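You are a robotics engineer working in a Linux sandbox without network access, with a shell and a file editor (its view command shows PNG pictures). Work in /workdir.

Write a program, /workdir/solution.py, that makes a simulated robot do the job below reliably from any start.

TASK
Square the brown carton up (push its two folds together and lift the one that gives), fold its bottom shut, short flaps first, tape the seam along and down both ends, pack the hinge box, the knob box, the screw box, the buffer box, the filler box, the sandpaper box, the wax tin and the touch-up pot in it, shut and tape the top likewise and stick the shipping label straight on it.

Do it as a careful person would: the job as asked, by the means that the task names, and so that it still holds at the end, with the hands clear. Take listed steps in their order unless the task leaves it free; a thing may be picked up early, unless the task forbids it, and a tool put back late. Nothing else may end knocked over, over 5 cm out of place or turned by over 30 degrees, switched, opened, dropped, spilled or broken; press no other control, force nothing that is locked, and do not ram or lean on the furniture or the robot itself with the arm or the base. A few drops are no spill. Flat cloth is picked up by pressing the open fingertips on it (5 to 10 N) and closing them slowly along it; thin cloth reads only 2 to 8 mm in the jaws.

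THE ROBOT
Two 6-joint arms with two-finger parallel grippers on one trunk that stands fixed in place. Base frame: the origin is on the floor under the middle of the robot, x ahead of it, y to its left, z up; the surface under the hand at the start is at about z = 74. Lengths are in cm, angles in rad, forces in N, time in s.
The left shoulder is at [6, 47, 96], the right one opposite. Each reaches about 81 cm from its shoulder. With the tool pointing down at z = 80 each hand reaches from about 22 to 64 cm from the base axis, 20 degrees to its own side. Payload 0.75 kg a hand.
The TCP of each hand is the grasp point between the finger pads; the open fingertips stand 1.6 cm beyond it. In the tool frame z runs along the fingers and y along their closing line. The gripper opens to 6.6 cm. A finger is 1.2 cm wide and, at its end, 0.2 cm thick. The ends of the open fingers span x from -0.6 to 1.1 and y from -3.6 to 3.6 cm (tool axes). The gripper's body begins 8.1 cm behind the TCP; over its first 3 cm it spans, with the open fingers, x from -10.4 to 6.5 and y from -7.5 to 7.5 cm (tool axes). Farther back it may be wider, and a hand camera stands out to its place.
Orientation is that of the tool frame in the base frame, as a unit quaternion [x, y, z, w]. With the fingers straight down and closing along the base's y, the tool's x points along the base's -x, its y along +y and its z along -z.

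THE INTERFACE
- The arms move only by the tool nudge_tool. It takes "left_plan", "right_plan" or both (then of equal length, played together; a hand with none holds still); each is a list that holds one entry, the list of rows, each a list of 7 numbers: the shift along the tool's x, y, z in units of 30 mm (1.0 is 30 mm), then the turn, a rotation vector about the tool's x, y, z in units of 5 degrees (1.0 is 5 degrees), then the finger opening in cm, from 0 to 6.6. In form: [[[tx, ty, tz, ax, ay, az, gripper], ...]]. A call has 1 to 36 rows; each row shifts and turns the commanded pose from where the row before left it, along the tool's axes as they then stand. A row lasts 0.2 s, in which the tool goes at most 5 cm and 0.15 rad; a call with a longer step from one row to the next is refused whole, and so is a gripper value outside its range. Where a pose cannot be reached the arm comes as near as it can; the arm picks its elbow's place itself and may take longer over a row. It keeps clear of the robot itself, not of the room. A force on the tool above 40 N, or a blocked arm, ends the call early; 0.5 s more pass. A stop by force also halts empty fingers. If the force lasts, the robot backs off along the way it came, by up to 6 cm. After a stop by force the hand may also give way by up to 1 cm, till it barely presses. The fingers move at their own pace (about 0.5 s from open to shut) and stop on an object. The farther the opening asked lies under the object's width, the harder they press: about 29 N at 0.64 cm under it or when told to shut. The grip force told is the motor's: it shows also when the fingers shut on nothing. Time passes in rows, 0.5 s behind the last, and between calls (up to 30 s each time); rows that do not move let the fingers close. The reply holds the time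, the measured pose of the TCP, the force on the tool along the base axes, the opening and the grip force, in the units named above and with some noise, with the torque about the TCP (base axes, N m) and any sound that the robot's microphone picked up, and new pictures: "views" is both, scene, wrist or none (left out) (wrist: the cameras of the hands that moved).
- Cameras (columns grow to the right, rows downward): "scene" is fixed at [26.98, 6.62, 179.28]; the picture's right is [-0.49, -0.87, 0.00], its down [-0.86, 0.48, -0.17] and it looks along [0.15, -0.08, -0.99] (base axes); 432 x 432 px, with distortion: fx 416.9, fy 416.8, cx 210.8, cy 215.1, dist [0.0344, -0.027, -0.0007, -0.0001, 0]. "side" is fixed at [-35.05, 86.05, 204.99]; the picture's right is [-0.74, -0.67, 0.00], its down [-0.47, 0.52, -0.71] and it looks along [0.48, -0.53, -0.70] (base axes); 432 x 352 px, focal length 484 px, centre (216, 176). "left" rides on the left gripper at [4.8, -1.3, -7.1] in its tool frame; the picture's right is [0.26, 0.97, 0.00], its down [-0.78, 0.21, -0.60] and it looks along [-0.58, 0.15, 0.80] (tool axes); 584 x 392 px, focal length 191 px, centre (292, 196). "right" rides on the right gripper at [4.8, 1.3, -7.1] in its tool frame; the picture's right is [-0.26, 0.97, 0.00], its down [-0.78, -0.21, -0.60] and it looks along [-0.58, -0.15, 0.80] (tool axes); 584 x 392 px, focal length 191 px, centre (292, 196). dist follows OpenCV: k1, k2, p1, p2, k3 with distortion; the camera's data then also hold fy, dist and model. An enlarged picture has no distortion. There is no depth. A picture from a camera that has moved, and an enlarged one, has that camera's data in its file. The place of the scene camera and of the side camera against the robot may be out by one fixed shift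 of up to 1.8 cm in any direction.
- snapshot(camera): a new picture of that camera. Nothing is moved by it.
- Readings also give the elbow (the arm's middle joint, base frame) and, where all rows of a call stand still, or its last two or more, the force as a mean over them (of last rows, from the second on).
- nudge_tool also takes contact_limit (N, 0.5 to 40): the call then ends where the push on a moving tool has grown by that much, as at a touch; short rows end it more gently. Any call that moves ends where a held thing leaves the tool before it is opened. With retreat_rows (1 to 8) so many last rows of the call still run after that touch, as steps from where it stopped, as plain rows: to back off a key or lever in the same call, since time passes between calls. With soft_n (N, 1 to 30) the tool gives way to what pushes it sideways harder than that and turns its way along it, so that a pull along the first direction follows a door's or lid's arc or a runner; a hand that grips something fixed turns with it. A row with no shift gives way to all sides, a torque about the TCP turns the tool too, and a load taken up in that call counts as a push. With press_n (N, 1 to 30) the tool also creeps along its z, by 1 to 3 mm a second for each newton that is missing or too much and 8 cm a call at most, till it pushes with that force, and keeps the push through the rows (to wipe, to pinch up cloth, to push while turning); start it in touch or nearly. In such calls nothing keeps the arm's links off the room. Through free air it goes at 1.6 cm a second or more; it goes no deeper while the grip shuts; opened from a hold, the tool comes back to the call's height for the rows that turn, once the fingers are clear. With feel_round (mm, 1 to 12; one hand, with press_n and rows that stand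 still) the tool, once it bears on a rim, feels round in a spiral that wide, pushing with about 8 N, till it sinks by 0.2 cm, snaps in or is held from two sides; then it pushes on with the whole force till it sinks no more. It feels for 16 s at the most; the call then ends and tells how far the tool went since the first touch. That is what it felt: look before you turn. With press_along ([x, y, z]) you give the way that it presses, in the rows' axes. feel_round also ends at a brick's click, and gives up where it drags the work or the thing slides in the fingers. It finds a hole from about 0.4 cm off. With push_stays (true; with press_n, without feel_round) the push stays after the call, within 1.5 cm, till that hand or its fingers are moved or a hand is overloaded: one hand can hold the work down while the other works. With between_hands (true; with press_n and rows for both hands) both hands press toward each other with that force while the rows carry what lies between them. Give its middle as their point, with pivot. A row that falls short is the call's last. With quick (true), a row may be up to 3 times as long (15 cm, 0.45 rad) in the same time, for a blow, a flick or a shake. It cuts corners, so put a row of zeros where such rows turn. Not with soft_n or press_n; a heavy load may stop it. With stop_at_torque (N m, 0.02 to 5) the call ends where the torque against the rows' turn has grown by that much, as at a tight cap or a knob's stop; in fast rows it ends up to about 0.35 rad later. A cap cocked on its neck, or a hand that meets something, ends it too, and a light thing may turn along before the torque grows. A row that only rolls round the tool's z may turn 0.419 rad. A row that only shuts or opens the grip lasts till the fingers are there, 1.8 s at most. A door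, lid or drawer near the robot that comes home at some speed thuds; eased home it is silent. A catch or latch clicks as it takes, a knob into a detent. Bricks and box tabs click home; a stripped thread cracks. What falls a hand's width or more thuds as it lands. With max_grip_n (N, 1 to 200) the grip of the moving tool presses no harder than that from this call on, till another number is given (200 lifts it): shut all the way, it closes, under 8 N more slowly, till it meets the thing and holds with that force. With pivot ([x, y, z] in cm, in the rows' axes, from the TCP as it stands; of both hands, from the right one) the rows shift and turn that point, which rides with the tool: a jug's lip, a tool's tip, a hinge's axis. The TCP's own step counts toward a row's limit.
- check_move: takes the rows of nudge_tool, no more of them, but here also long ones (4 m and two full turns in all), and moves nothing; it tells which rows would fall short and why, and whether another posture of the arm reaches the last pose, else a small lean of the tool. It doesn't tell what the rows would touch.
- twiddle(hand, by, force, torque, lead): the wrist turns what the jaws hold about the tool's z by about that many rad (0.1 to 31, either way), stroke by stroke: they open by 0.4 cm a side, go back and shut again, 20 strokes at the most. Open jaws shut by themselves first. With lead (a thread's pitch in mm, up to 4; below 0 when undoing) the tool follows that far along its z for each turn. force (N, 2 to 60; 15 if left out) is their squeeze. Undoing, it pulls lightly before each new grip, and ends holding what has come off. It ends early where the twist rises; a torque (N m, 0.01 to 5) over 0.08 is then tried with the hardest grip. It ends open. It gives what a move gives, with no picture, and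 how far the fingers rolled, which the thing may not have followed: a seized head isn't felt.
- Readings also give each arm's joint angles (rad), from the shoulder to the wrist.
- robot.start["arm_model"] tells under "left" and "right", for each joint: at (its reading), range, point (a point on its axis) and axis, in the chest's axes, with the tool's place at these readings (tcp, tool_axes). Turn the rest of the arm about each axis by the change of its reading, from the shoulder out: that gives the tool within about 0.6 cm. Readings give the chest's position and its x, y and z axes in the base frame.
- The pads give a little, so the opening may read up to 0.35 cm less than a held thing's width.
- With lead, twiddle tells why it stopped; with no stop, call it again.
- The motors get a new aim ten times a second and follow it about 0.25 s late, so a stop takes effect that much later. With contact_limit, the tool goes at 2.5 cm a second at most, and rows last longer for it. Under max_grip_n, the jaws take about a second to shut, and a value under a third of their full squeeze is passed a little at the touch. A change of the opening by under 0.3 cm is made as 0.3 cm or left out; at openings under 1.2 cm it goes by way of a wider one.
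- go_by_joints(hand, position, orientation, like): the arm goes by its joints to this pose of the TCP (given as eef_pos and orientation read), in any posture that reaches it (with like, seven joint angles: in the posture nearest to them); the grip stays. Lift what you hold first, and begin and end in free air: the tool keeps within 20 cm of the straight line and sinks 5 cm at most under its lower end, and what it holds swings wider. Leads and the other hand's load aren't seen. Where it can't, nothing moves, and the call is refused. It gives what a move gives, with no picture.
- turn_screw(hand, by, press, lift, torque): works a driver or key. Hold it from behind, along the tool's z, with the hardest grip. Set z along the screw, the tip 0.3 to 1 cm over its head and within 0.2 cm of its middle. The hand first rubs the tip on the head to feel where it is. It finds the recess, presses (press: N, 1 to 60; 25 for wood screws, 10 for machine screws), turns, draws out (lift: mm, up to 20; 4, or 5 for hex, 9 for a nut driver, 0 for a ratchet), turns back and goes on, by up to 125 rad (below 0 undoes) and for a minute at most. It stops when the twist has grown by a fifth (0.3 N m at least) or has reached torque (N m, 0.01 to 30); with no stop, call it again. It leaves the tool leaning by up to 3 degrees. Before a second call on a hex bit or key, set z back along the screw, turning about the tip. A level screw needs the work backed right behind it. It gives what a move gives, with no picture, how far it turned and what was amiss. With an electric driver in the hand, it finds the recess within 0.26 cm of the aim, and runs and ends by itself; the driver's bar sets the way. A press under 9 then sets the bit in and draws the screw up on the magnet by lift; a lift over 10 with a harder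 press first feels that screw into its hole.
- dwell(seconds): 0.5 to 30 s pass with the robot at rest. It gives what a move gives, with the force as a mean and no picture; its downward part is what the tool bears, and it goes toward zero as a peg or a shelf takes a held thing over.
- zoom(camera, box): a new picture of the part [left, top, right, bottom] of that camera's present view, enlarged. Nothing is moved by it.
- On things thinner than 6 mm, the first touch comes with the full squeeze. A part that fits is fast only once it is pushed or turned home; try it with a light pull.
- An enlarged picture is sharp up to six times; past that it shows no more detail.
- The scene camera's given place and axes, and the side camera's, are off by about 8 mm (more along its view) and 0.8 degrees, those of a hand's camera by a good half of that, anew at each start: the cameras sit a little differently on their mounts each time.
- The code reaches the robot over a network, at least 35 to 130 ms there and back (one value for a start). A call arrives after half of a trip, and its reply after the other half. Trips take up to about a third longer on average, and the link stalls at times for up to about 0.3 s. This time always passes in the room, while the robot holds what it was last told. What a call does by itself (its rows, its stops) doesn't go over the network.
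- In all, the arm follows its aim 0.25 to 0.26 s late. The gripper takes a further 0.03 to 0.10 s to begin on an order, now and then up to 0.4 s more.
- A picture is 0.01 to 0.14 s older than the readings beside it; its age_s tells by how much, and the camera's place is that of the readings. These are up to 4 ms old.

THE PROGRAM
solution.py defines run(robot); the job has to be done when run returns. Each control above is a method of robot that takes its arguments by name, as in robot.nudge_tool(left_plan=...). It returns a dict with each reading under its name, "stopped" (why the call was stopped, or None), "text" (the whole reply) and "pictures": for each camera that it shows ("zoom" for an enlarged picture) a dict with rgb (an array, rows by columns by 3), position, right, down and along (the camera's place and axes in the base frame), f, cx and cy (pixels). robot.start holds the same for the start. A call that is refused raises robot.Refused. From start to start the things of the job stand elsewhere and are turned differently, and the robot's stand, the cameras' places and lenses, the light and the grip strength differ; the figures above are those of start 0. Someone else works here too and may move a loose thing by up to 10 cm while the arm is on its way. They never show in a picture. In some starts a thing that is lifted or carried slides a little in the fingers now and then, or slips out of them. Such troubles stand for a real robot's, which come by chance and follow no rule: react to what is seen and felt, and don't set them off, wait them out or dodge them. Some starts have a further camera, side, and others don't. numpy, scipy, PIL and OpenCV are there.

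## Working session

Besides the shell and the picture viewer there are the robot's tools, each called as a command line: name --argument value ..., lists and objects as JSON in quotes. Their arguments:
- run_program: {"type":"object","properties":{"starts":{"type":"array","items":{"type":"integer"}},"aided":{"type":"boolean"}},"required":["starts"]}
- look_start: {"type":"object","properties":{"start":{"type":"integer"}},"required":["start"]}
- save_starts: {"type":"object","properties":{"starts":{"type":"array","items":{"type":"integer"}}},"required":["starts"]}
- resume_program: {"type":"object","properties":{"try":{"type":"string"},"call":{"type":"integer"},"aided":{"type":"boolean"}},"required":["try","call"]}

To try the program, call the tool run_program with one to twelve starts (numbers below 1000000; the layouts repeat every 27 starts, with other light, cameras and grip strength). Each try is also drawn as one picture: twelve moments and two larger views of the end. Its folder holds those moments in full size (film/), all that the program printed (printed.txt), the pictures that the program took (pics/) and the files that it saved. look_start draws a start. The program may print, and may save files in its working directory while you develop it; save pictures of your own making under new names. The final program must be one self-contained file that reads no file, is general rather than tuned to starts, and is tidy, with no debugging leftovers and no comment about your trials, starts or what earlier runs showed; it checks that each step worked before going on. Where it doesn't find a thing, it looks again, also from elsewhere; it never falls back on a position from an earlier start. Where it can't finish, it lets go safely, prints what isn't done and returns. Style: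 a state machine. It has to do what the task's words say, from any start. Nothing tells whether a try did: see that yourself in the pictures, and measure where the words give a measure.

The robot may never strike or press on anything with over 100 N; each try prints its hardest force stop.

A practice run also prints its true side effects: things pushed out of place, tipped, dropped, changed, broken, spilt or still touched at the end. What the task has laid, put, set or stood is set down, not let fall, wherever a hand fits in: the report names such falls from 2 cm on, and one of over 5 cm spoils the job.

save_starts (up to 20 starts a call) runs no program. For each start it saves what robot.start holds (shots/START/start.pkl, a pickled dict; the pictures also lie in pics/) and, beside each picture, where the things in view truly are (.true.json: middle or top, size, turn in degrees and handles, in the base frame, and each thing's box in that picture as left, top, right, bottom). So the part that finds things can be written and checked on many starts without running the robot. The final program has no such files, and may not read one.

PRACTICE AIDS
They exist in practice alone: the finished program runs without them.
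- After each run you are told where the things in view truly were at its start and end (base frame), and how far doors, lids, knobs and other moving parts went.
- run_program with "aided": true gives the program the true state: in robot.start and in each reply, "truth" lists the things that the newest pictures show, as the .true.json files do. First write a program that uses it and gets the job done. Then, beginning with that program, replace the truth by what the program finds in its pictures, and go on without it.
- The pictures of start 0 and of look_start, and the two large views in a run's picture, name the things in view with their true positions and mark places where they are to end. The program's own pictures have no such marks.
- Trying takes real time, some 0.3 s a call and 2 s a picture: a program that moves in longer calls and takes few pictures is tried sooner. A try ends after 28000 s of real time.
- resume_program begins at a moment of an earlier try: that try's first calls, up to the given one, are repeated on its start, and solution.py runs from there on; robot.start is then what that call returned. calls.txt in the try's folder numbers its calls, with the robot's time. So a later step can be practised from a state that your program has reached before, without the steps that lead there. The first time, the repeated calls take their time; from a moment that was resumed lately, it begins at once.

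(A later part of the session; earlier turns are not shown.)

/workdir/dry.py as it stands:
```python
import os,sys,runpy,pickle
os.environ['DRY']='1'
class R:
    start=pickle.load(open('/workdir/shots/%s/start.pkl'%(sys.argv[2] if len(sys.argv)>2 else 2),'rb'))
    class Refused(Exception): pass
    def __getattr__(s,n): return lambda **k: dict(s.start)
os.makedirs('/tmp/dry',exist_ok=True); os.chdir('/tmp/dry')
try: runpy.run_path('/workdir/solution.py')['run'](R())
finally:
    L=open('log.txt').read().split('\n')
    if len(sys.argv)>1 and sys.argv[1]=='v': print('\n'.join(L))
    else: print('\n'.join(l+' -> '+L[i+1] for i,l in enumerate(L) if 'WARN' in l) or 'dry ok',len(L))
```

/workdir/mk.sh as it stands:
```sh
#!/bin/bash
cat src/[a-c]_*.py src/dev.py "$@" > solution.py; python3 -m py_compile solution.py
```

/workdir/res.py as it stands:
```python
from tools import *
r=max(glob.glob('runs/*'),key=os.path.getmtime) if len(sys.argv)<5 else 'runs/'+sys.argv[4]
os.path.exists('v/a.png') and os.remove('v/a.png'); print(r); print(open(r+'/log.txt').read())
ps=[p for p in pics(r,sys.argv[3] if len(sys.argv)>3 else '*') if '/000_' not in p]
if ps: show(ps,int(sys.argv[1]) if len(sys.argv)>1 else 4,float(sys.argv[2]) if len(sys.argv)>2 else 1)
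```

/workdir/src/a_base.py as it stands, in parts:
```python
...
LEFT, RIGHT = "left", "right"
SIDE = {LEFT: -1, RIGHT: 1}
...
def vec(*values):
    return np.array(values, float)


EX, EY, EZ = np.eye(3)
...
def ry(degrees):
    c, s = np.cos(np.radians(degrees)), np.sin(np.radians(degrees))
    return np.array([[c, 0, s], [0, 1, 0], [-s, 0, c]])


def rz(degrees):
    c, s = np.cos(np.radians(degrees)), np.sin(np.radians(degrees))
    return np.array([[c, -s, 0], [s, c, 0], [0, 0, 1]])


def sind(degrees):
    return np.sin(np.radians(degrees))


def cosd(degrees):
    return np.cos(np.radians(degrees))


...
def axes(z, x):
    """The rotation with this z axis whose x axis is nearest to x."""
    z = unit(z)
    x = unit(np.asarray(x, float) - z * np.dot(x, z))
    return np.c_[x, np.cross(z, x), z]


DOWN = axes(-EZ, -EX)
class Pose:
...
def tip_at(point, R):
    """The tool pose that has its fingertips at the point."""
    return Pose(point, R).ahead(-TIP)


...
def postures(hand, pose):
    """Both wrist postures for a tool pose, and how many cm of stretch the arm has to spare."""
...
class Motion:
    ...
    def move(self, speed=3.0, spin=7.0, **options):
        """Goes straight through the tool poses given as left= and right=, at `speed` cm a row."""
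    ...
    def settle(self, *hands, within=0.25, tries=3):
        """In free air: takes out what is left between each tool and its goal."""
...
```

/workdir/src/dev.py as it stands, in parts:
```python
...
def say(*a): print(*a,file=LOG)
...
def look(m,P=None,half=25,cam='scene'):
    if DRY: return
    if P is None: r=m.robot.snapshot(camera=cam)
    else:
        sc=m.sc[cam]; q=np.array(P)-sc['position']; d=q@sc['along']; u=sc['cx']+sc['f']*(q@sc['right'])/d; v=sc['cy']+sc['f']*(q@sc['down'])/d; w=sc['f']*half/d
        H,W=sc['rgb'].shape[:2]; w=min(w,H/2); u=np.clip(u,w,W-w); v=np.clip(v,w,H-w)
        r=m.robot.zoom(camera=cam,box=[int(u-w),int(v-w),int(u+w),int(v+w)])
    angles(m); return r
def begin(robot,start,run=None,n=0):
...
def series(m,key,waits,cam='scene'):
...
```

resume_program --try "016_start2" --call 41 --aided true

```text
start 2: the program ran to its end; ended at 130 s after 15 calls; force stops 0; side effects: none; picture: runs/025_start2/film.png
truly, at the start (base frame, cm): brown carton middle [41.0, -3.5, 74.2], turned -90.0 degrees; hinge box middle [37.1, 13.9, 75.8], turned -92.0 degrees; brown carton inside top [36.5, -3.5, 82.8], turned -90.0 degrees; knob box middle [27.5, 25.7, 76.0], turned 158.0 degrees; screw box middle [65.2, 21.4, 75.4], turned -83.0 degrees; buffer box middle [35.7, 29.5, 75.1], turned -169.0 degrees; filler box middle [52.3, 16.1, 75.1], turned -78.0 degrees; sandpaper box middle [47.8, 30.5, 75.2], turned -45.0 degrees; wax tin middle [61.5, -5.5, 75.3], turned -15.0 degrees; touch-up pot middle [36.5, 22.1, 76.0], turned -11.0 degrees; shipping label middle [65.5, -28.0, 81.5], turned -90.0 degrees; brown carton back bottom flap middle [31.6, -20.5, 75.2], turned to 0.0 degrees (shut 90.0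, open 0.0); brown carton front bottom flap middle [31.6, -3.5, 74.2], turned to 0.0 degrees (shut 90.0, open 0.0); end rail middle [39.0, 42.5, 84.3], turned -90.0 degrees; brown carton left bottom flap middle [32.0, 0.0, 74.9], turned to 0.0 degrees (shut 90.0, open 0.0); brown carton back wall middle [41.0, -20.5, 75.2], turned to 178.0 degrees (shut 90.0, open 0.0)
truly, at the end (base frame, cm): brown carton middle [41.0, -10.0, 74.2], turned -91.0 degrees; hinge box middle [37.1, 13.9, 75.8], turned -92.0 degrees; brown carton inside top [36.5, -9.9, 82.8], turned -91.0 degrees; knob box middle [27.5, 25.7, 76.0], turned 158.0 degrees; screw box middle [65.2, 21.4, 75.4], turned -83.0 degrees; buffer box middle [35.7, 29.5, 75.1], turned -169.0 degrees; filler box middle [52.3, 16.1, 75.1], turned -78.0 degrees; sandpaper box middle [47.8, 30.5, 75.2], turned -45.0 degrees; wax tin middle [61.5, -5.5, 75.3], turned -15.0 degrees; touch-up pot middle [36.5, 22.1, 76.0], turned -11.0 degrees; shipping label middle [65.5, -28.0, 81.5], turned -90.0 degrees; brown carton back wall middle [40.9, -13.7, 91.1], turned to 102.5 degrees (shut 90.0, open 0.0); brown carton right wall middle [40.7, -24.0, 82.6], turned to 77.5 degrees (shut 90.0, open 0.0); brown carton back bottom flap middle [31.5, -13.4, 91.1], turned to 0.0 degrees (shut 90.0, open 0.0); brown carton back top flap middle [50.3, -13.9, 91.1], turned to 0.0 degrees (shut 90.0, open 0.0); brown carton right bottom flap middle [31.7, -23.8, 82.6], turned to -0.0 degrees (shut 90.0, open 0.0)
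truly, parts that move: brown carton back bottom flap turns from 90 (shut) to 0 (open) degrees: 0 at the start, 0 to 0 on the way, 0 at the end; brown carton front bottom flap turns from 90 (shut) to 0 (open) degrees: 0 at the start, 0 to 0 on the way, 0 at the end; brown carton left bottom flap turns from 90 (shut) to 0 (open) degrees: 0 at the start, 0 to 0 on the way, -0 at the end; brown carton back wall turns from 90 (shut) to 0 (open) degrees: 178 at the start, 45 to 178 on the way, 102.5 at the end; brown carton left wall turns from 90 (shut) to 0 (open) degrees: 44.8 at the start, 42.7 to 91.2 on the way, 91.2 at the end; brown carton left top flap turns from 90 (shut) to 0 (open) degrees: -0 at the start, -0 to -0 on the way, -0 at the end; brown carton back top flap turns from 90 (shut) to 0 (open) degrees: 0 at the start, 0 to 0 on the way, 0 at the end; brown carton right wall turns from 90 (shut) to 0 (open) degrees: 44.8 at the start, 42.7 to 135.1 on the way, 77.5 at the end
```

```bash
cd /workdir; python3 res.py 5 .8 '*zoom'
```

```text
runs/025_start2
42 101.3  l tip [43.4 3. 74.2] err [0.3 -0.1 0.5] F [-5 5 4] g 0.00 r tip [40.5 -35.1 87.3] err [0. 0. 0.4] F [1 -1 2] g 3.01
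43 102.5  l tip [44.1 2.8 74.2] err [1. 0.8 0.5] F [-10 20 11] g 0.00 r tip [41.2 -33.8 86.2] err [0.6 -1.1 1. ] F [-4 -20 20] g 2.92
    back wall 137 | left top flap -0 | left wall 43 | right bottom flap -0 | right wall 43 brown carton [41.5, -9.3, 74.2] yaw -91.0 tilt 0
45 105.3  r tip [41.7 -20.8 91.7] err [0.9 0.3 2.2] F [-2 -3 15] g 2.83
    back wall 89 | left bottom flap -0 | left top flap -0 | left wall 91 | right wall 91 brown carton [41.5, -9.6, 74.2] yaw -92.0 tilt 0
47 108.4  l tip [38.2 21.9 93.9] err [0.1 -0.1 0.2] F [6 -3 -1] g 0.00
    back bottom flap 0 | back wall 88 | right bottom flap -0 | right top flap -0 | right wall 92 brown carton [41.5, -9.6, 74.2] yaw -92.0 tilt 0
49 111.8  r tip [42.1 -6.7 85.7] err [1.1 0.5 4.1] F [-10 -15 25] g 2.92
    back bottom flap 0 | back wall 45 | right bottom flap -0 | right top flap -0 | right wall 135 brown carton [42.3, -7.0, 74.2] yaw -92.0 tilt 0
51 115.8  r tip [40.6 -22.8 92.9] err [-0.1 0.2 0. ] F [0 1 -4] g 3.01
    back bottom flap 0 | back top flap 0 | back wall 100 | right bottom flap -0 | right wall 80 brown carton [41.0, -10.0, 74.2] yaw -91.0 tilt 0
series ['left wall'] 118.6: 129.4:
```

View /workdir/v/a.png

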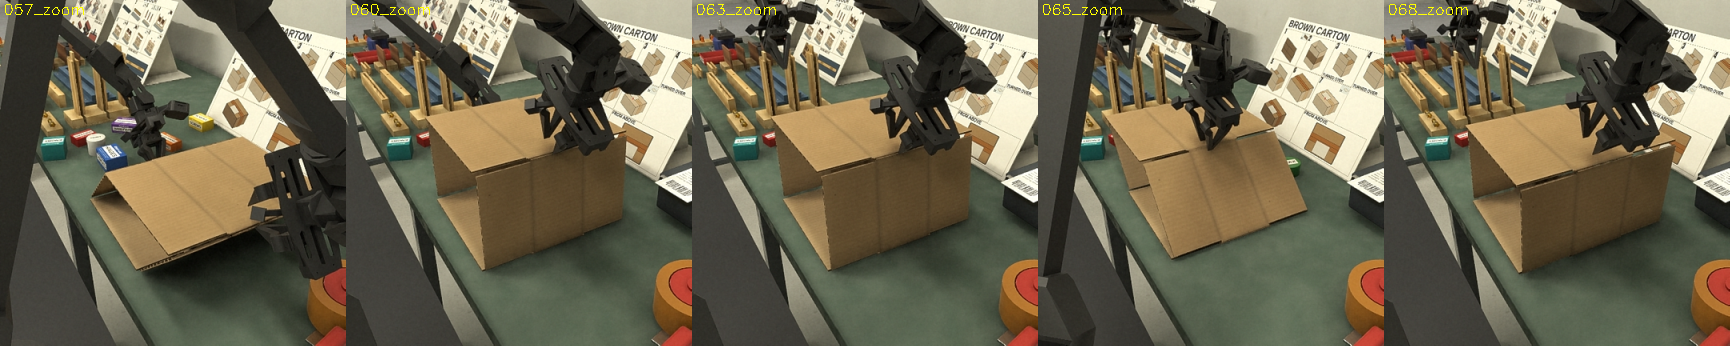

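```bash
cd /workdir; tail -1 runs/025_start2/calls.txt; cat > exp/e6.py <<'E'
def run(robot):
    m,L,R=begin(robot,2,'025_start2',56)
    C=Pose((41,-11.8,82.5),rz(-1)); c=C.p+vec(0,0,6)
    def hands(C,gap,shear=0):
        return {h:C@tip_at((0,-s*(12.2+gap)-.5,2.2+s*shear),axes((0,s,0),-EZ)) for h,s in SIDE.items()}
    def through(*ws): return {h:[w[h] for w in ws] for h in SIDE}
    for h in SIDE: say(postures(h,hands(C,2)[h]))
    L.grip=R.grip=6.4
    m.move(**through(hands(C+vec(0,0,10),5),hands(C,3)))
    m.settle(LEFT,RIGHT)
    m.move(**hands(C,-1.2),speed=.7)
    look(m,c,32)
    C1=Pose((40,-10,92),C.R)
    m.move(**hands(C1,-1.2),speed=1.5)
    look(m,c,32)
    m.move(**through(*[hands(Pose(C1.p,C.R@ry(a)),-1.2) for a in range(5,91,5)]),speed=1.5)
    look(m,c,32)
    C2=Pose((40,-10,87.5),C.R@ry(90))
    m.move(**hands(C2,-1.2),speed=.7)
    look(m,c,32)
    m.move(**hands(C2,4),speed=.7)
    look(m,c,32)
E
./mk.sh exp/e6.py; python3 dry.py v
```

```text
56 129.5 s snapshot
([array([  33.42,   50.81,   97.79,  118.47,   73.78, -152.74]), array([ 33.42,  50.81,  97.79, -61.53, -73.78,  27.26])], np.float64(16.450067014104775))
([array([  -1.82,   44.31,  117.96,   89.22,   90.25, -162.28]), array([ -1.82,  44.31, 117.96, -90.78, -90.25,  17.72])], np.float64(24.400987162788958))
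57 l tip [41.3  2.9 84.7] q [  32   50   99  118   75 -153] r tip [ 40.7 -27.5  84.7] q [  -3   44  118   88   91 -162]
58 l tip [41.2 -1.3 84.7] q [  37   53   93  121   71 -151] r tip [ 40.8 -23.3  84.7] q [   3   44  118   94   89 -162]
59 l tip [40.2  0.5 94.2] q [  36   36  102  117   68 -144] r tip [ 39.8 -21.5  94.2] q [   7   26  124   97   86 -150]
60 l tip [42.4  0.5 92. ] q [ 34  42  97 116  69 -53] r tip [ 42.  -21.5  92. ] q [  6  32 118  96  86 -61]
61 l tip [42.4  0.5 87.5] q [ 34  48  95 118  71 -58] r tip [ 42.  -21.5  87.5] q [  6  40 116  97  87 -67]
62 l tip [42.5  5.7 87.5] q [ 28  46 102 113  76 -60] r tip [ 41.9 -26.7  87.5] q [ -2  40 117  89  90 -67]
```

resume_program --try "025_start2" --call 56 --aided true

```text
start 2: the program ran to its end; ended at 151 s after 13 calls; force stops 0; side effects: none; picture: runs/026_start2/film.png
truly, at the start (base frame, cm): brown carton middle [41.0, -3.5, 74.2], turned -90.0 degrees; hinge box middle [37.1, 13.9, 75.8], turned -92.0 degrees; brown carton inside top [36.5, -3.5, 82.8], turned -90.0 degrees; knob box middle [27.5, 25.7, 76.0], turned 158.0 degrees; screw box middle [65.2, 21.4, 75.4], turned -83.0 degrees; buffer box middle [35.7, 29.5, 75.1], turned -169.0 degrees; filler box middle [52.3, 16.1, 75.1], turned -78.0 degrees; sandpaper box middle [47.8, 30.5, 75.2], turned -45.0 degrees; wax tin middle [61.5, -5.5, 75.3], turned -15.0 degrees; touch-up pot middle [36.5, 22.1, 76.0], turned -11.0 degrees; shipping label middle [65.5, -28.0, 81.5], turned -90.0 degrees; brown carton back bottom flap middle [31.6, -20.5, 75.2], turned to 0.0 degrees (shut 90.0, open 0.0); brown carton front bottom flap middle [31.6, -3.5, 74.2], turned to 0.0 degrees (shut 90.0, open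 0.0); end rail middle [39.0, 42.5, 84.3], turned -90.0 degrees; brown carton left bottom flap middle [32.0, 0.0, 74.9], turned to 0.0 degrees (shut 90.0, open 0.0); brown carton back wall middle [41.0, -20.5, 75.2], turned to 178.0 degrees (shut 90.0, open 0.0)
truly, at the end (base frame, cm): brown carton middle [31.0, -9.5, 87.6], turned -93.0 degrees; hinge box middle [37.1, 13.9, 75.8], turned -92.0 degrees; knob box middle [27.5, 25.7, 76.0], turned 158.0 degrees; screw box middle [65.2, 21.4, 75.4], turned -83.0 degrees; buffer box middle [35.7, 29.5, 75.1], turned -169.0 degrees; filler box middle [52.3, 16.1, 75.1], turned -78.0 degrees; sandpaper box middle [47.8, 30.5, 75.2], turned -45.0 degrees; wax tin middle [61.5, -5.5, 75.3], turned -15.0 degrees; touch-up pot middle [36.5, 22.1, 76.0], turned -11.0 degrees; shipping label middle [65.5, -28.0, 81.5], turned -90.0 degrees; brown carton left wall middle [40.4, 2.2, 87.6], turned to 90.7 degrees (shut 90.0, open 0.0); brown carton right wall middle [38.9, -22.1, 87.6], turned to 90.7 degrees (shut 90.0, open 0.0); brown carton left bottom flap middle [40.4, 2.2, 96.6], turned to -0.0 degrees (shut 90.0, open 0.0); brown carton right bottom flap middle [38.9, -22.1, 96.6], turned to -0.0 degrees (shut 90.0, open 0.0); brown carton left top flap middle [40.4, 2.2, 78.7], turned to -0.0 degrees (shut 90.0, open 0.0); brown carton right top flap middle [38.9, -22.1, 78.7], turned to -0.0 degrees (shut 90.0, open 0.0)
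truly, parts that move: brown carton back bottom flap turns from 90 (shut) to 0 (open) degrees: 0 at the start, 0 to 0 on the way, 0 at the end; brown carton front bottom flap turns from 90 (shut) to 0 (open) degrees: 0 at the start, 0 to 0 on the way, 0 at the end; brown carton left bottom flap turns from 90 (shut) to 0 (open) degrees: 0 at the start, 0 to 0 on the way, -0 at the end; brown carton back wall turns from 90 (shut) to 0 (open) degrees: 178 at the start, 45 to 178 on the way, 102.5 at the end; brown carton left wall turns from 90 (shut) to 0 (open) degrees: 44.8 at the start, 42.7 to 98.1 on the way, 90.7 at the end; brown carton left top flap turns from 90 (shut) to 0 (open) degrees: -0 at the start, -0 to -0 on the way, -0 at the end; brown carton back top flap turns from 90 (shut) to 0 (open) degrees: 0 at the start, 0 to 0 on the way, 0 at the end; brown carton right wall turns from 90 (shut) to 0 (open) degrees: 44.8 at the start, 42.7 to 135.1 on the way, 90.7 at the end
```

```bash
cd /workdir; python3 res.py 5 .8 '*zoom'
```

```text
runs/026_start2
([array([  33.42,   50.81,   97.79,  118.47,   73.78, -152.74]), array([ 33.42,  50.81,  97.79, -61.53, -73.78,  27.26])], np.float64(16.450067014104775))
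([array([  -1.82,   44.31,  117.96,   89.22,   90.25, -162.28]), array([ -1.82,  44.31, 117.96, -90.78, -90.25,  17.72])], np.float64(24.400987162788958))
57 135.3  l tip [41.4 2.7 85.4] err [0.2 -0.2 0.6] F [-4 4 4] g 6.43 r tip [41. -27.3 85.3] err [0.2 0.2 0.6] F [-4 -1 3] g 6.41
58 136.4  l tip [41.4 2.7 85. ] err [0.2 -0.2 0.3] F [-5 3 4] g 6.43 r tip [40.9 -27.3 84.8] err [0.1 0.2 0.1] F [-2 2 4] g 6.41
59 137.4  l tip [41.1 2.9 84.7] err [-0.1 -0. 0. ] F [1 -2 2] g 6.43
60 139.3  l tip [42.9 0.4 84.6] err [1.6 1.7 -0.1] F [-7 31 8] g 6.44 r tip [42. -24.9 85. ] err [1.2 -1.6 0.3] F [-7 -27 8] g 6.41
    left bottom flap -0 | left top flap -0 | left wall 89 | right top flap -0 | right wall 88 brown carton [42.3, -11.8, 74.2] yaw -92.0 tilt 0
62 141.5  l tip [41.8 2.1 93.2] err [1.6 1.6 -1. ] F [7 19 -6] g 6.41 r tip [40.9 -23.2 94. ] err [1. -1.7 -0.2] F [5 -25 -5] g 6.39
    left bottom flap -0 | left top flap -0 | left wall 89 | right top flap -0 | right wall 89 brown carton [41.0, -10.3, 83.0] yaw -93.0 tilt 1
64 146.0  l tip [44.3 2.1 92.2] err [1.9 1.6 0.2] F [-5 22 3] g 6.44 r tip [43. -23.1 92.2] err [1. -1.5 0.2] F [-6 -20 1] g 6.43
    left bottom flap -0 | left top flap -0 | left wall 96 | right top flap -0 | right wall 96 brown carton [32.1, -10.3, 92.9] yaw -95.0 tilt 89
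66 148.2  l tip [44.6 2.2 87.7] err [2.1 1.7 0.2] F [-4 24 4] g 6.44 r tip [43. -22.9 87.8] err [1. -1.4 0.3] F [-6 -21 1] g 6.43
    left bottom flap -0 | left top flap -0 | left wall 98 | right top flap -0 | right wall 98 brown carton [32.3, -10.4, 88.4] yaw -96.0 tilt 89
68 150.6  l tip [42.5 5.4 87.7] err [0. -0.3 0.2] F [6 -5 -5] g 6.43 r tip [41.9 -26.5 87.7] err [0. 0.3 0.2] F [2 0 -2] g 6.41
    left bottom flap -0 | left top flap -0 | left wall 91 | right bottom flap -0 | right wall 91 brown carton [31.0, -9.5, 87.6] yaw -93.0 tilt 90
```

View /workdir/v/a.png

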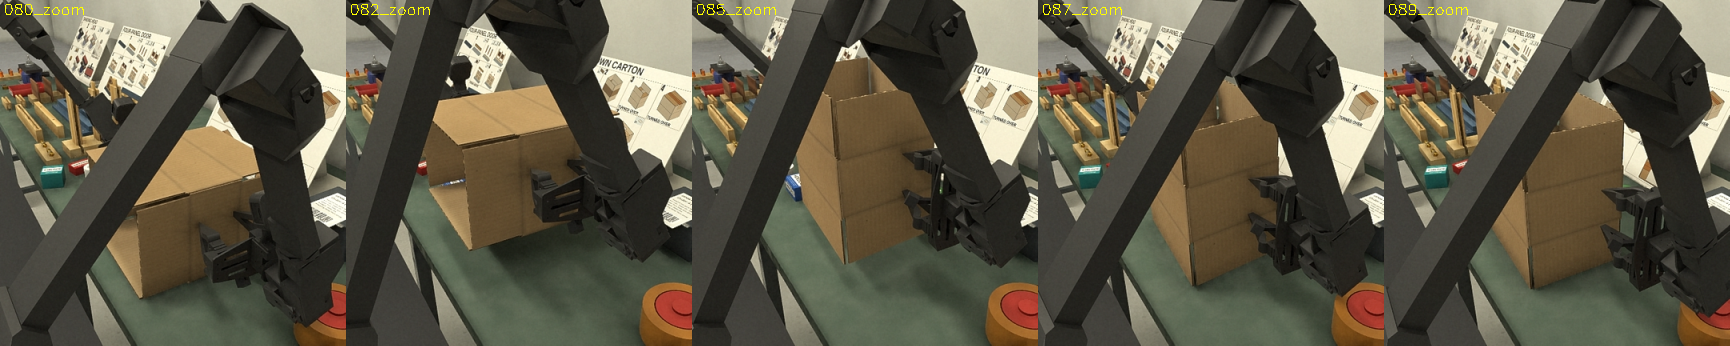

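```bash
cd /workdir; tail -1 runs/026_start2/calls.txt; cat > exp/e7.py <<'E'
def run(robot):
    m,L,R=begin(robot,2,'026_start2',69)
    C=Pose((39.65,-9.95,92.5),rz(-3)); c=C.p
    def through(*ws): return {h:[w[h] for w in ws] for h in ws[0]}
    def flap(a,off=0,r=6.5,hs=SIDE):
        t=np.interp(a,[0,90,130],[60,35,20])
        return {h:C@tip_at(vec(0,-s*12,-.2)+r*vec(0,s*sind(a),cosd(a))+(.6+off)*vec(0,-s*cosd(a),sind(a)),axes((0,s*sind(t),-cosd(t)),(0,-s,0))) for h,s in SIDE.items() if h in hs}
    L.grip=R.grip=0
    m.move(**through(flap(0,3)))
    m.settle(LEFT,RIGHT)
    for top in (45,90):
        m.move(**through(*[flap(a) for a in range(0,top+1,10)],flap(top)),speed=1.2)
        look(m,c,25)
        m.move(**through(*[flap(a) for a in range(top,-1,-10)],flap(0,1)),speed=1.5)
        look(m,c,25)
    m.move(**through(*[flap(a,hs=[RIGHT]) for a in range(0,121,10)]),speed=1.2)
    look(m,c,25)
    m.move(**through(*[flap(a,hs=[RIGHT]) for a in range(120,29,-10)]),speed=1.5)
    look(m,c,25)
    look(m,cam='left')
    series(m,['right bottom flap','left bottom flap'],[5,20],'left')
E
./mk.sh exp/e7.py; python3 dry.py
```

```text
69 150.7 s zoom
dry ok 8
```

resume_program --try "026_start2" --call 69 --aided true

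```text
start 2: the program ran to its end; ended at 199 s after 18 calls; force stops 0; side effects: none; picture: runs/027_start2/film.png
truly, at the start (base frame, cm): brown carton middle [41.0, -3.5, 74.2], turned -90.0 degrees; hinge box middle [37.1, 13.9, 75.8], turned -92.0 degrees; brown carton inside top [36.5, -3.5, 82.8], turned -90.0 degrees; knob box middle [27.5, 25.7, 76.0], turned 158.0 degrees; screw box middle [65.2, 21.4, 75.4], turned -83.0 degrees; buffer box middle [35.7, 29.5, 75.1], turned -169.0 degrees; filler box middle [52.3, 16.1, 75.1], turned -78.0 degrees; sandpaper box middle [47.8, 30.5, 75.2], turned -45.0 degrees; wax tin middle [61.5, -5.5, 75.3], turned -15.0 degrees; touch-up pot middle [36.5, 22.1, 76.0], turned -11.0 degrees; shipping label middle [65.5, -28.0, 81.5], turned -90.0 degrees; brown carton back bottom flap middle [31.6, -20.5, 75.2], turned to 0.0 degrees (shut 90.0, open 0.0); brown carton front bottom flap middle [31.6, -3.5, 74.2], turned to 0.0 degrees (shut 90.0, open 0.0); end rail middle [39.0, 42.5, 84.3], turned -90.0 degrees; brown carton left bottom flap middle [32.0, 0.0, 74.9], turned to 0.0 degrees (shut 90.0, open 0.0); brown carton back wall middle [41.0, -20.5, 75.2], turned to 178.0 degrees (shut 90.0, open 0.0)
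truly, at the end (base frame, cm): brown carton middle [30.6, -9.2, 87.6], turned -93.0 degrees; hinge box middle [37.1, 13.9, 75.8], turned -92.0 degrees; knob box middle [27.5, 25.7, 76.0], turned 158.0 degrees; screw box middle [65.2, 21.4, 75.4], turned -83.0 degrees; buffer box middle [35.7, 29.5, 75.1], turned -169.0 degrees; filler box middle [52.3, 16.1, 75.1], turned -78.0 degrees; sandpaper box middle [47.8, 30.5, 75.2], turned -45.0 degrees; wax tin middle [61.5, -5.5, 75.3], turned -15.0 degrees; touch-up pot middle [36.5, 22.1, 76.0], turned -11.0 degrees; shipping label middle [65.5, -28.0, 81.5], turned -90.0 degrees; brown carton right bottom flap middle [38.8, -18.7, 94.8], turned to 55.7 degrees (shut 90.0, open 0.0); brown carton left bottom flap middle [39.7, -0.5, 95.7], turned to 37.7 degrees (shut 90.0, open 0.0); brown carton right wall middle [38.5, -22.2, 87.6], turned to 87.8 degrees (shut 90.0, open 0.0); brown carton left wall middle [39.9, 2.1, 87.6], turned to 87.8 degrees (shut 90.0, open 0.0); brown carton back bottom flap middle [47.8, -10.9, 97.0], turned to 0.0 degrees (shut 90.0, open 0.0); brown carton front bottom flap middle [30.6, -9.2, 97.0], turned to 0.6 degrees (shut 90.0, open 0.0)
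truly, parts that move: brown carton back bottom flap turns from 90 (shut) to 0 (open) degrees: 0 at the start, 0 to 0 on the way, 0 at the end; brown carton front bottom flap turns from 90 (shut) to 0 (open) degrees: 0 at the start, 0 to 0.8 on the way, 0.6 at the end; brown carton left bottom flap turns from 90 (shut) to 0 (open) degrees: 0 at the start, 0 to 75.1 on the way, 37.7 at the end; brown carton back wall turns from 90 (shut) to 0 (open) degrees: 178 at the start, 92.4 to 178 on the way, 92.4 at the end; brown carton right wall turns from 90 (shut) to 0 (open) degrees: 77.5 at the start, 77.5 to 98.1 on the way, 87.8 at the end; brown carton back top flap turns from 90 (shut) to 0 (open) degrees: 0 at the start, 0 to 0 on the way, 0 at the end; brown carton right bottom flap turns from 90 (shut) to 0 (open) degrees: -0 at the start, -0 to 106.9 on the way, 55.7 at the end; brown carton right top flap turns from 90 (shut) to 0 (open) degrees: -0 at the start, -0 to -0 on the way, -0 at the end
```

```bash
cd /workdir; python3 res.py 5 .7
```

```text
runs/027_start2
70 154.4  l tip [40.5 5.5 99. ] err [0.1 -0.1 0.2] F [1 0 -3] g 0.00 r tip [38.8 -25.6 98.8] err [-0. -0.1 -0. ] F [7 -1 -2] g 0.00
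71 156.8  l tip [40.4 -1.9 98. ] err [0.3 0.2 0.7] F [-5 9 1] g 0.00 r tip [39.6 -18.2 97.9] err [0.3 -0.4 0.6] F [-4 -5 2] g 0.00
    front bottom flap 1 | left bottom flap 36 | left wall 88 | right bottom flap 36 | right wall 88 brown carton [30.9, -8.9, 87.6] yaw -93.0 tilt 90
73 159.1  l tip [40.2 3.6 99. ] err [-0.2 -0. 0.2] F [6 -6 -1] g 0.00 r tip [38.9 -23.5 98.9] err [-0.1 0.1 0. ] F [6 2 -1] g 0.00
    front bottom flap 1 | left bottom flap 16 | left wall 88 | right bottom flap 15 | right wall 88 brown carton [30.7, -8.8, 87.6] yaw -93.0 tilt 90
75 162.2  l tip [40.1 -4.7 94.2] err [0.1 -0.2 1.3] F [-6 6 2] g 0.00 r tip [39.7 -15.1 93.9] err [0.3 0.3 0.9] F [-4 -3 4] g 0.00
    front bottom flap 1 | left bottom flap 75 | left wall 88 | right bottom flap 78 | right wall 88 brown carton [30.7, -8.8, 87.6] yaw -93.0 tilt 90
77 165.2  l tip [40.2 3.5 98.9] err [-0.1 -0.1 0.1] F [7 -6 -1] g 0.00 r tip [38.8 -23.5 98.9] err [-0.1 0.1 0.1] F [6 2 -2] g 0.00
    front bottom flap 1 | left bottom flap 38 | left wall 88 | right bottom flap 39 | right wall 88 brown carton [30.6, -8.8, 87.6] yaw -93.0 tilt 90
79 168.8  r tip [39.4 -15.6 90.5] err [0.1 0.4 0.9] F [-5 -2 1] g 0.00
    back bottom flap 0 | back wall 92 | left bottom flap 38 | right bottom flap 107 | right wall 88 brown carton [30.6, -9.3, 87.6] yaw -93.0 tilt 90
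81 171.6  r tip [39.1 -19.2 98.4] err [-0. -0. 0.2] F [7 3 -1] g 0.00
    back bottom flap 0 | left bottom flap 38 | left wall 88 | right bottom flap 56 | right wall 88 brown carton [30.6, -9.2, 87.6] yaw -93.0 tilt 90
    back bottom flap 0 | left bottom flap 38 | left wall 88 | right bottom flap 56 | right wall 88 brown carton [30.6, -9.2, 87.6] yaw -93.0 tilt 90
series ['right bottom flap', 'left bottom flap'] 177.7:56/38 198.4:56/38
```

View /workdir/v/a.png

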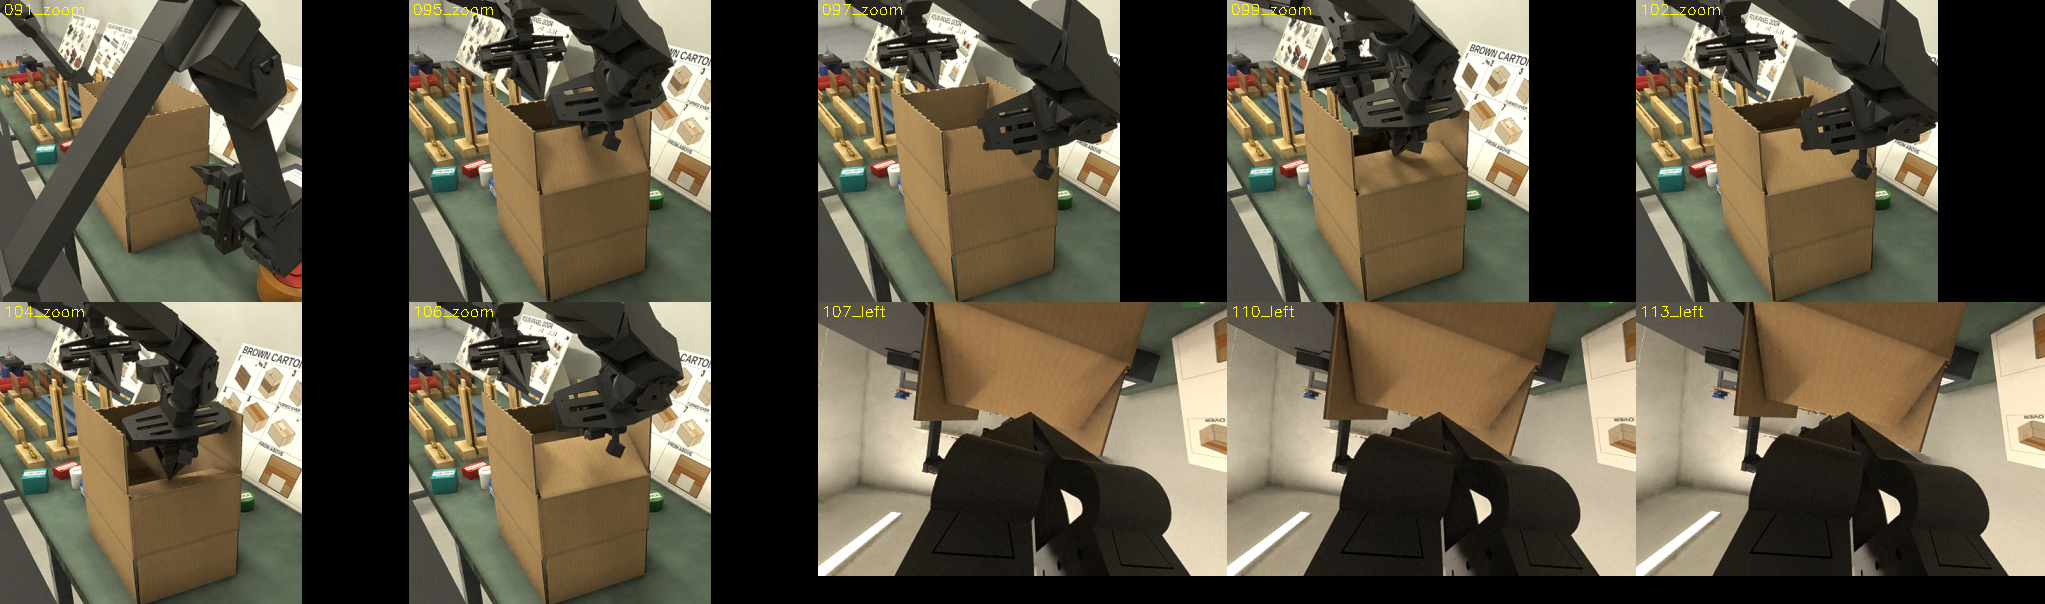

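```bash
cd /workdir; tail -1 runs/027_start2/calls.txt; cat > exp/e7.py <<'E'
def run(robot):
    m,L,R=begin(robot,2,'027_start2',87)
    C=Pose((39.2,-10.05,92.5),rz(-3)); c=C.p
    def through(*ws): return {h:[w[h] for w in ws] for h in ws[0]}
    def flap(a,off=0,r=6.5,hs=SIDE):
        t=np.interp(a,[0,90,130],[60,35,20])
        return {h:C@tip_at(vec(0,-s*12,-.2)+r*vec(0,s*sind(a),cosd(a))+(.6+off)*vec(0,-s*cosd(a),sind(a)),axes((0,s*sind(t),-cosd(t)),(0,-s,0))) for h,s in SIDE.items() if h in hs}
    def long(a,off=0,r=6.5,up=0,t=50):
        return {h:C@tip_at(vec(s*8.6,-s*3.5,.2+up)+r*vec(-s*sind(a),0,cosd(a))+(.5+off)*vec(s*cosd(a),0,sind(a)),axes((0,s*sind(t),-cosd(t)),(0,-s,0))) for h,s in SIDE.items()}
    m.move(**through(flap(0,1,hs=[RIGHT])))
    m.move(**through(*[flap(a,hs=[LEFT]) for a in range(0,141,10)]),speed=1.2)
    look(m,cam='right')
    m.robot.dwell(seconds=20)
    m.move(**through(*[flap(a,hs=[LEFT]) for a in range(130,19,-10)]),speed=1.5)
    look(m,cam='right')
    m.move(**through(long(0,2,up=6),long(0,2)))
    for a0,a1 in((0,20),(20,45),(45,90)):
        m.move(**through(*[long(a) for a in range(a0,a1+1,5)]),speed=1)
        look(m,c,25); look(m,cam='right')
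E
./mk.sh exp/e7.py; python3 dry.py
```

```text
87 198.5 s snapshot
dry ok 8
```

resume_program --try "027_start2" --call 87 --aided true

```text
start 2: the program crashed; ended at 236 s after 14 calls; force stops 1, the hardest at 40 N; side effects: kit carton back bottom is still touched; kit carton front bottom is still touched; picture: runs/028_start2/film.png
truly, at the start (base frame, cm): brown carton middle [41.0, -3.5, 74.2], turned -90.0 degrees; hinge box middle [37.1, 13.9, 75.8], turned -92.0 degrees; brown carton inside top [36.5, -3.5, 82.8], turned -90.0 degrees; knob box middle [27.5, 25.7, 76.0], turned 158.0 degrees; screw box middle [65.2, 21.4, 75.4], turned -83.0 degrees; buffer box middle [35.7, 29.5, 75.1], turned -169.0 degrees; filler box middle [52.3, 16.1, 75.1], turned -78.0 degrees; sandpaper box middle [47.8, 30.5, 75.2], turned -45.0 degrees; wax tin middle [61.5, -5.5, 75.3], turned -15.0 degrees; touch-up pot middle [36.5, 22.1, 76.0], turned -11.0 degrees; shipping label middle [65.5, -28.0, 81.5], turned -90.0 degrees; brown carton back bottom flap middle [31.6, -20.5, 75.2], turned to 0.0 degrees (shut 90.0, open 0.0); brown carton front bottom flap middle [31.6, -3.5, 74.2], turned to 0.0 degrees (shut 90.0, open 0.0); end rail middle [39.0, 42.5, 84.3], turned -90.0 degrees; brown carton left bottom flap middle [32.0, 0.0, 74.9], turned to 0.0 degrees (shut 90.0, open 0.0); brown carton back wall middle [41.0, -20.5, 75.2], turned to 178.0 degrees (shut 90.0, open 0.0)
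truly, at the end (base frame, cm): brown carton middle [34.0, -4.2, 87.6], turned -117.0 degrees; hinge box middle [37.1, 13.9, 75.8], turned -92.0 degrees; knob box middle [27.5, 25.7, 76.0], turned 158.0 degrees; screw box middle [65.2, 21.4, 75.4], turned -83.0 degrees; buffer box middle [35.7, 29.5, 75.1], turned -169.0 degrees; filler box middle [52.3, 16.1, 75.1], turned -78.0 degrees; sandpaper box middle [47.8, 30.5, 75.2], turned -45.0 degrees; wax tin middle [61.5, -5.5, 75.3], turned -15.0 degrees; touch-up pot middle [36.5, 22.1, 76.0], turned -11.0 degrees; shipping label middle [65.5, -28.0, 81.5], turned -90.0 degrees; brown carton front bottom flap middle [34.3, -4.4, 97.0], turned to 3.6 degrees (shut 90.0, open 0.0); brown carton back bottom flap middle [49.3, -11.9, 97.0], turned to 4.1 degrees (shut 90.0, open 0.0); brown carton right bottom flap middle [37.9, -15.8, 94.8], turned to 55.5 degrees (shut 90.0, open 0.0); brown carton left bottom flap middle [45.6, -0.7, 94.3], turned to 62.8 degrees (shut 90.0, open 0.0); brown carton back wall middle [49.6, -12.0, 87.6], turned to 89.8 degrees (shut 90.0, open 0.0); brown carton right wall middle [36.3, -19.0, 87.6], turned to 90.2 degrees (shut 90.0, open 0.0)
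truly, parts that move: brown carton back bottom flap turns from 90 (shut) to 0 (open) degrees: 0 at the start, 0 to 4.6 on the way, 4.1 at the end; brown carton front bottom flap turns from 90 (shut) to 0 (open) degrees: 0 at the start, 0 to 3.8 on the way, 3.6 at the end; brown carton left bottom flap turns from 90 (shut) to 0 (open) degrees: 0 at the start, 0 to 115.7 on the way, 62.8 at the end; brown carton back wall turns from 90 (shut) to 0 (open) degrees: 178 at the start, 89.8 to 178 on the way, 89.8 at the end; brown carton left wall turns from 90 (shut) to 0 (open) degrees: 90.7 at the start, 87.5 to 90.7 on the way, 87.8 at the end; brown carton right wall turns from 90 (shut) to 0 (open) degrees: 90.7 at the start, 87.6 to 90.7 on the way, 90.2 at the end; brown carton right bottom flap turns from 90 (shut) to 0 (open) degrees: -0 at the start, -0 to 106.9 on the way, 55.5 at the end; brown carton left top flap turns from 90 (shut) to 0 (open) degrees: -0 at the start, -0 to -0 on the way, -0 at the end
Traceback (most recent call last):
  File "solution.py", line 469, in run
    m.move(**through(*[long(a) for a in range(a0,a1+1,5)]),speed=1)
    ~~~~~~^^^^^^^^^^^^^^^^^^^^^^^^^^^^^^^^^^^^^^^^^^^^^^^^^^^^^^^^^
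  File "solution.py", line 322, in move
    return self.trace({hand: path[1:] for hand, path in paths.items()}, **options)
           ~~~~~~~~~~^^^^^^^^^^^^^^^^^^^^^^^^^^^^^^^^^^^^^^^^^^^^^^^^^^^^^^^^^^^^^
  File "solution.py", line 393, in trace
    return super().trace(paths,**o)
           ~~~~~~~~~~~~~^^^^^^^^^^^
  File "solution.py", line 305, in trace
    return self.play({hand: self.arms[hand].commands(
           ~~~~~~~~~^^^^^^^^^^^^^^^^^^^^^^^^^^^^^^^^^
  File "solution.py", line 407, in play
    if r and 'row\'s line' not in r and getattr(s,'strict',True): raise Trouble(r)
                                                                  ^^^^^^^^^^^^^^^^
devmod.Trouble: stopped in row 5 (left hand): the force on the tool passed its limit at 40 N (the readings are from after the stop); the commanded pose is now the measured one
```

```bash
cd /workdir; python3 res.py 3 .9
```

```text
runs/028_start2
88 199.5  r tip [38.4 -23.5 99. ] err [-0.1 0.1 0.2] F [6 2 -1] g 0.00
89 203.4  l tip [39.4 -3.1 88.6] err [-0.2 -0.3 0.9] F [7 -10 2] g 0.00
    back bottom flap 0 | back wall 92 | front bottom flap 0 | left bottom flap 110 | left wall 88 | right bottom flap 56 brown carton [30.8, -4.5, 87.6] yaw -95.0 tilt 90
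92 227.2  l tip [39.7 0.2 98.6] err [-0. -0.1 0. ] F [7 -7 0] g 0.00
    back bottom flap 0 | front bottom flap 0 | left bottom flap 63 | left wall 88 | right bottom flap 55 | right wall 88 brown carton [30.9, -4.0, 87.6] yaw -95.0 tilt 90
94 229.9  l tip [28.3 -5.9 99.6] err [0. 0.1 0.4] F [1 -1 2] g 0.00 r tip [50.1 -14.1 99.7] err [0. -0. 0.5] F [1 0 2] g 0.00
95 231.7  l tip [31.1 -6.5 99.8] err [-1.4 -0.3 0.8] F [-16 16 2] g 0.00 r tip [47.6 -15.5 99.7] err [1.7 -1.6 0.7] F [18 -6 4] g 0.00
    back bottom flap 4 | back wall 90 | front bottom flap 4 | left bottom flap 63 | right bottom flap 56 | right wall 90 brown carton [31.9, -3.6, 87.6] yaw -107.0 tilt 90
    back bottom flap 4 | back wall 90 | front bottom flap 4 | left bottom flap 63 | right bottom flap 56 | right wall 90 brown carton [31.9, -3.6, 87.6] yaw -107.0 tilt 90
98 233.9  l tip [32.5 -7. 99.9] err [-2.5 -0.6 2.2] F [-26 26 10] g 0.00 r tip [47.4 -17.5 99.9] err [3.8 -3.7 2.2] F [28 -20 12] g 0.00
    back bottom flap 5 | back wall 90 | front bottom flap 4 | left bottom flap 63 | right bottom flap 56 | right wall 90 brown carton [33.4, -4.0, 87.6] yaw -114.0 tilt 90
    back bottom flap 5 | back wall 90 | front bottom flap 4 | left bottom flap 63 | right bottom flap 56 | right wall 90 brown carton [33.4, -4.0, 87.6] yaw -114.0 tilt 90
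101 235.7  l tip [32.8 -7.3 99.8] err [0. 0. 0.] F [1 -1 3] g 0.00 r tip [47.4 -18.3 99.9] err [0. 0. 0.] F [-4 -3 -2] g 0.00 stopped in row 5 (left hand): the force on the tool passed its limit at 40 N (the readings are from after the stop); the commanded pose is now the measured one
```

View /workdir/v/a.png

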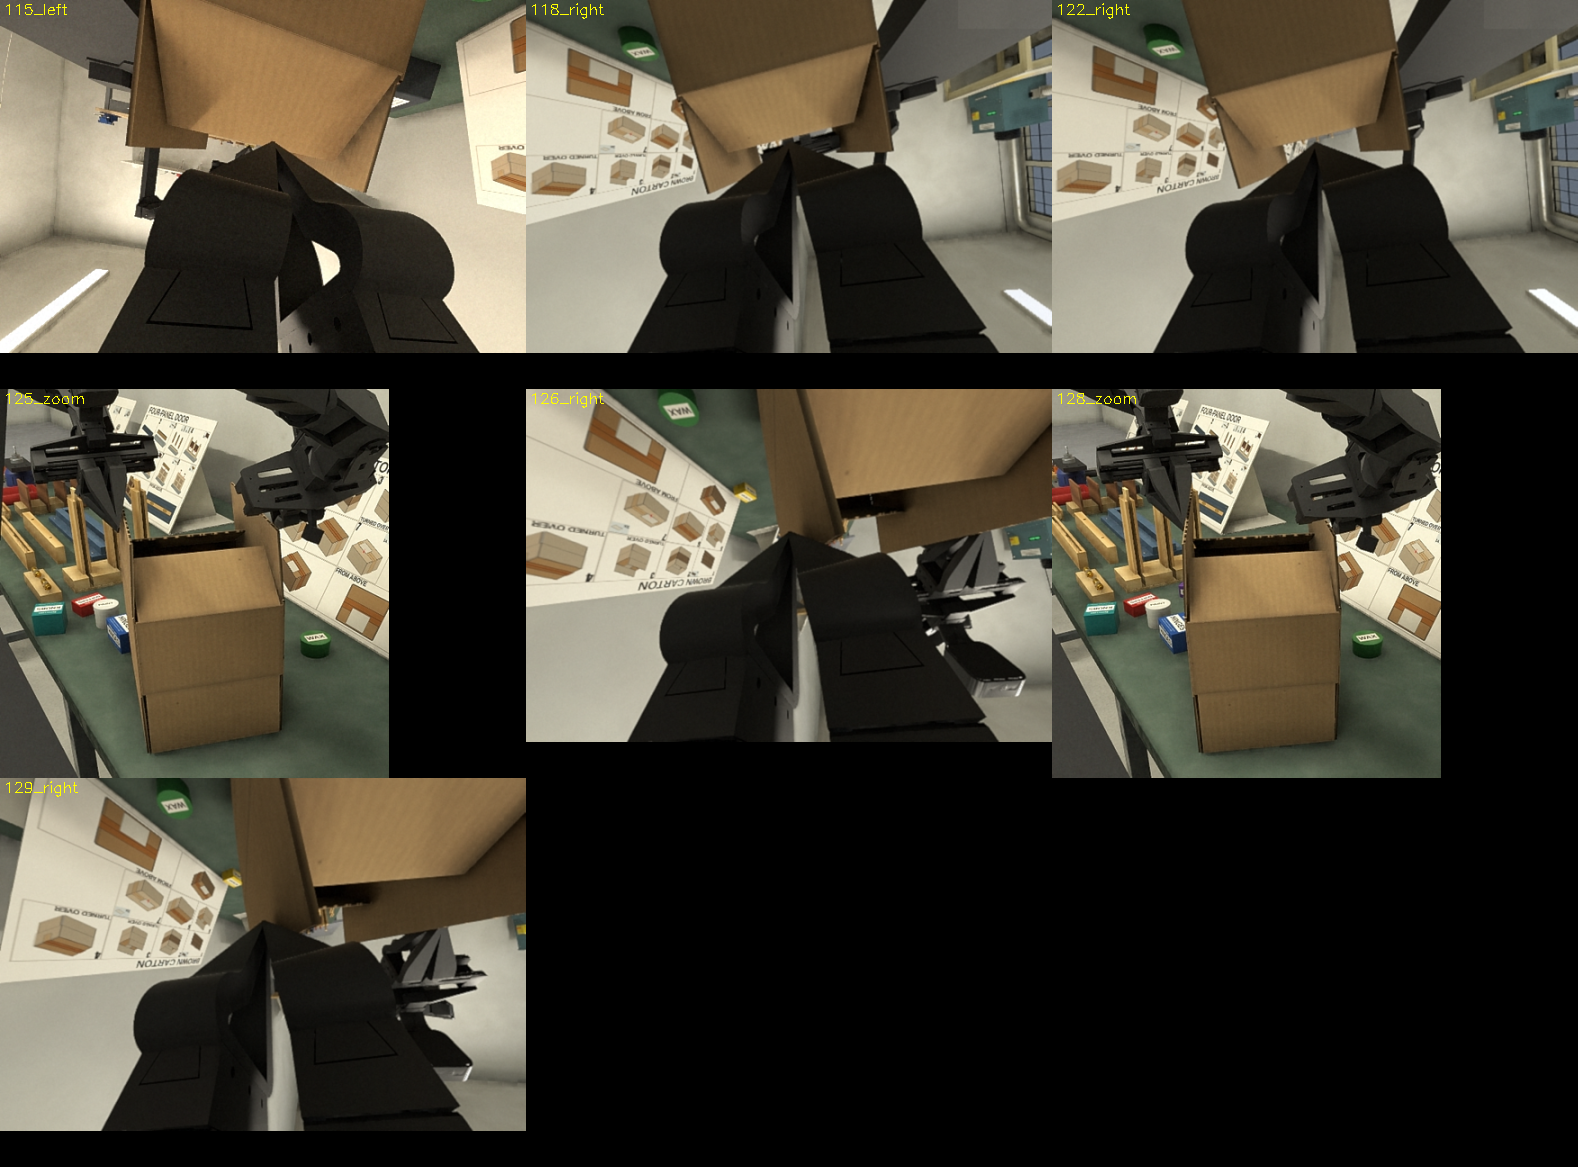

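```bash
cd /workdir; cat > exp/e7.py <<'E'
def run(robot):
    m,L,R=begin(robot,2,'027_start2',87)
    C=Pose((39.2,-10.05,92.5),rz(-3)); c=C.p
    def endtool(h,t): s=SIDE[h]; return axes((0,s*sind(t),-cosd(t)),(0,-s,0))
    def short(h,a,off=0,r=6.5,t=None):
        s=SIDE[h]; t=t or np.interp(a,[0,90,130],[60,45,35])
        return C@tip_at(vec(0,-s*12,-.2)+r*vec(0,s*sind(a),cosd(a))+(.2+off)*vec(0,-s*cosd(a),sind(a)),endtool(h,t))
    def long(h,e,a,off=0,r=6.5,up=0,t=50,y=3.5):
        s=SIDE[h]
        return C@tip_at(vec(e*8.6,-s*y,.2+up)+r*vec(-e*sind(a),0,cosd(a))+(.4+off)*vec(e*cosd(a),0,sind(a)),endtool(h,t))
    def wedge(y,z): return C@tip_at((0,y,z),ry(-12)@DOWN)
    R.grip=6.6
    m.move(right=[R.goal+vec(0,-2,10),wedge(-3.5,12)],left=[short(LEFT,a,r=5) for a in range(10,61,10)])
    m.move(right=wedge(-3.2,6)); m.settle(RIGHT)
    m.move(right=wedge(-2.5,-1.3),left=[short(LEFT,105,r=4.5)],speed=1)
    look(m,cam='right')
    m.move(right=[wedge(-1,-2),wedge(0,-2.6)],speed=.6)
    look(m,cam='right')
    m.move(left=[short(LEFT,60,r=4,off=2),long(LEFT,1,0,-8,up=5,y=11),long(LEFT,1,0,2,up=5,y=10),long(LEFT,1,0,2,y=8)])
    look(m,cam='right'); look(m,c,25)
    m.move(left=[long(LEFT,1,a,y=8,r=6) for a in range(0,51,10)],speed=1)
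    look(m,cam='right'); look(m,c,25)
    m.move(right=[wedge(0,4)+vec(-1,0,0),wedge(-5,14)],speed=2)
    look(m,cam='right')
    m.move(left=[long(LEFT,1,a,y=8,r=6,t=45) for a in range(50,101,10)],speed=1)
    look(m,cam='right'); look(m,c,25)
E
./mk.sh exp/e7.py; python3 dry.py
```

```text
dry ok 9
```

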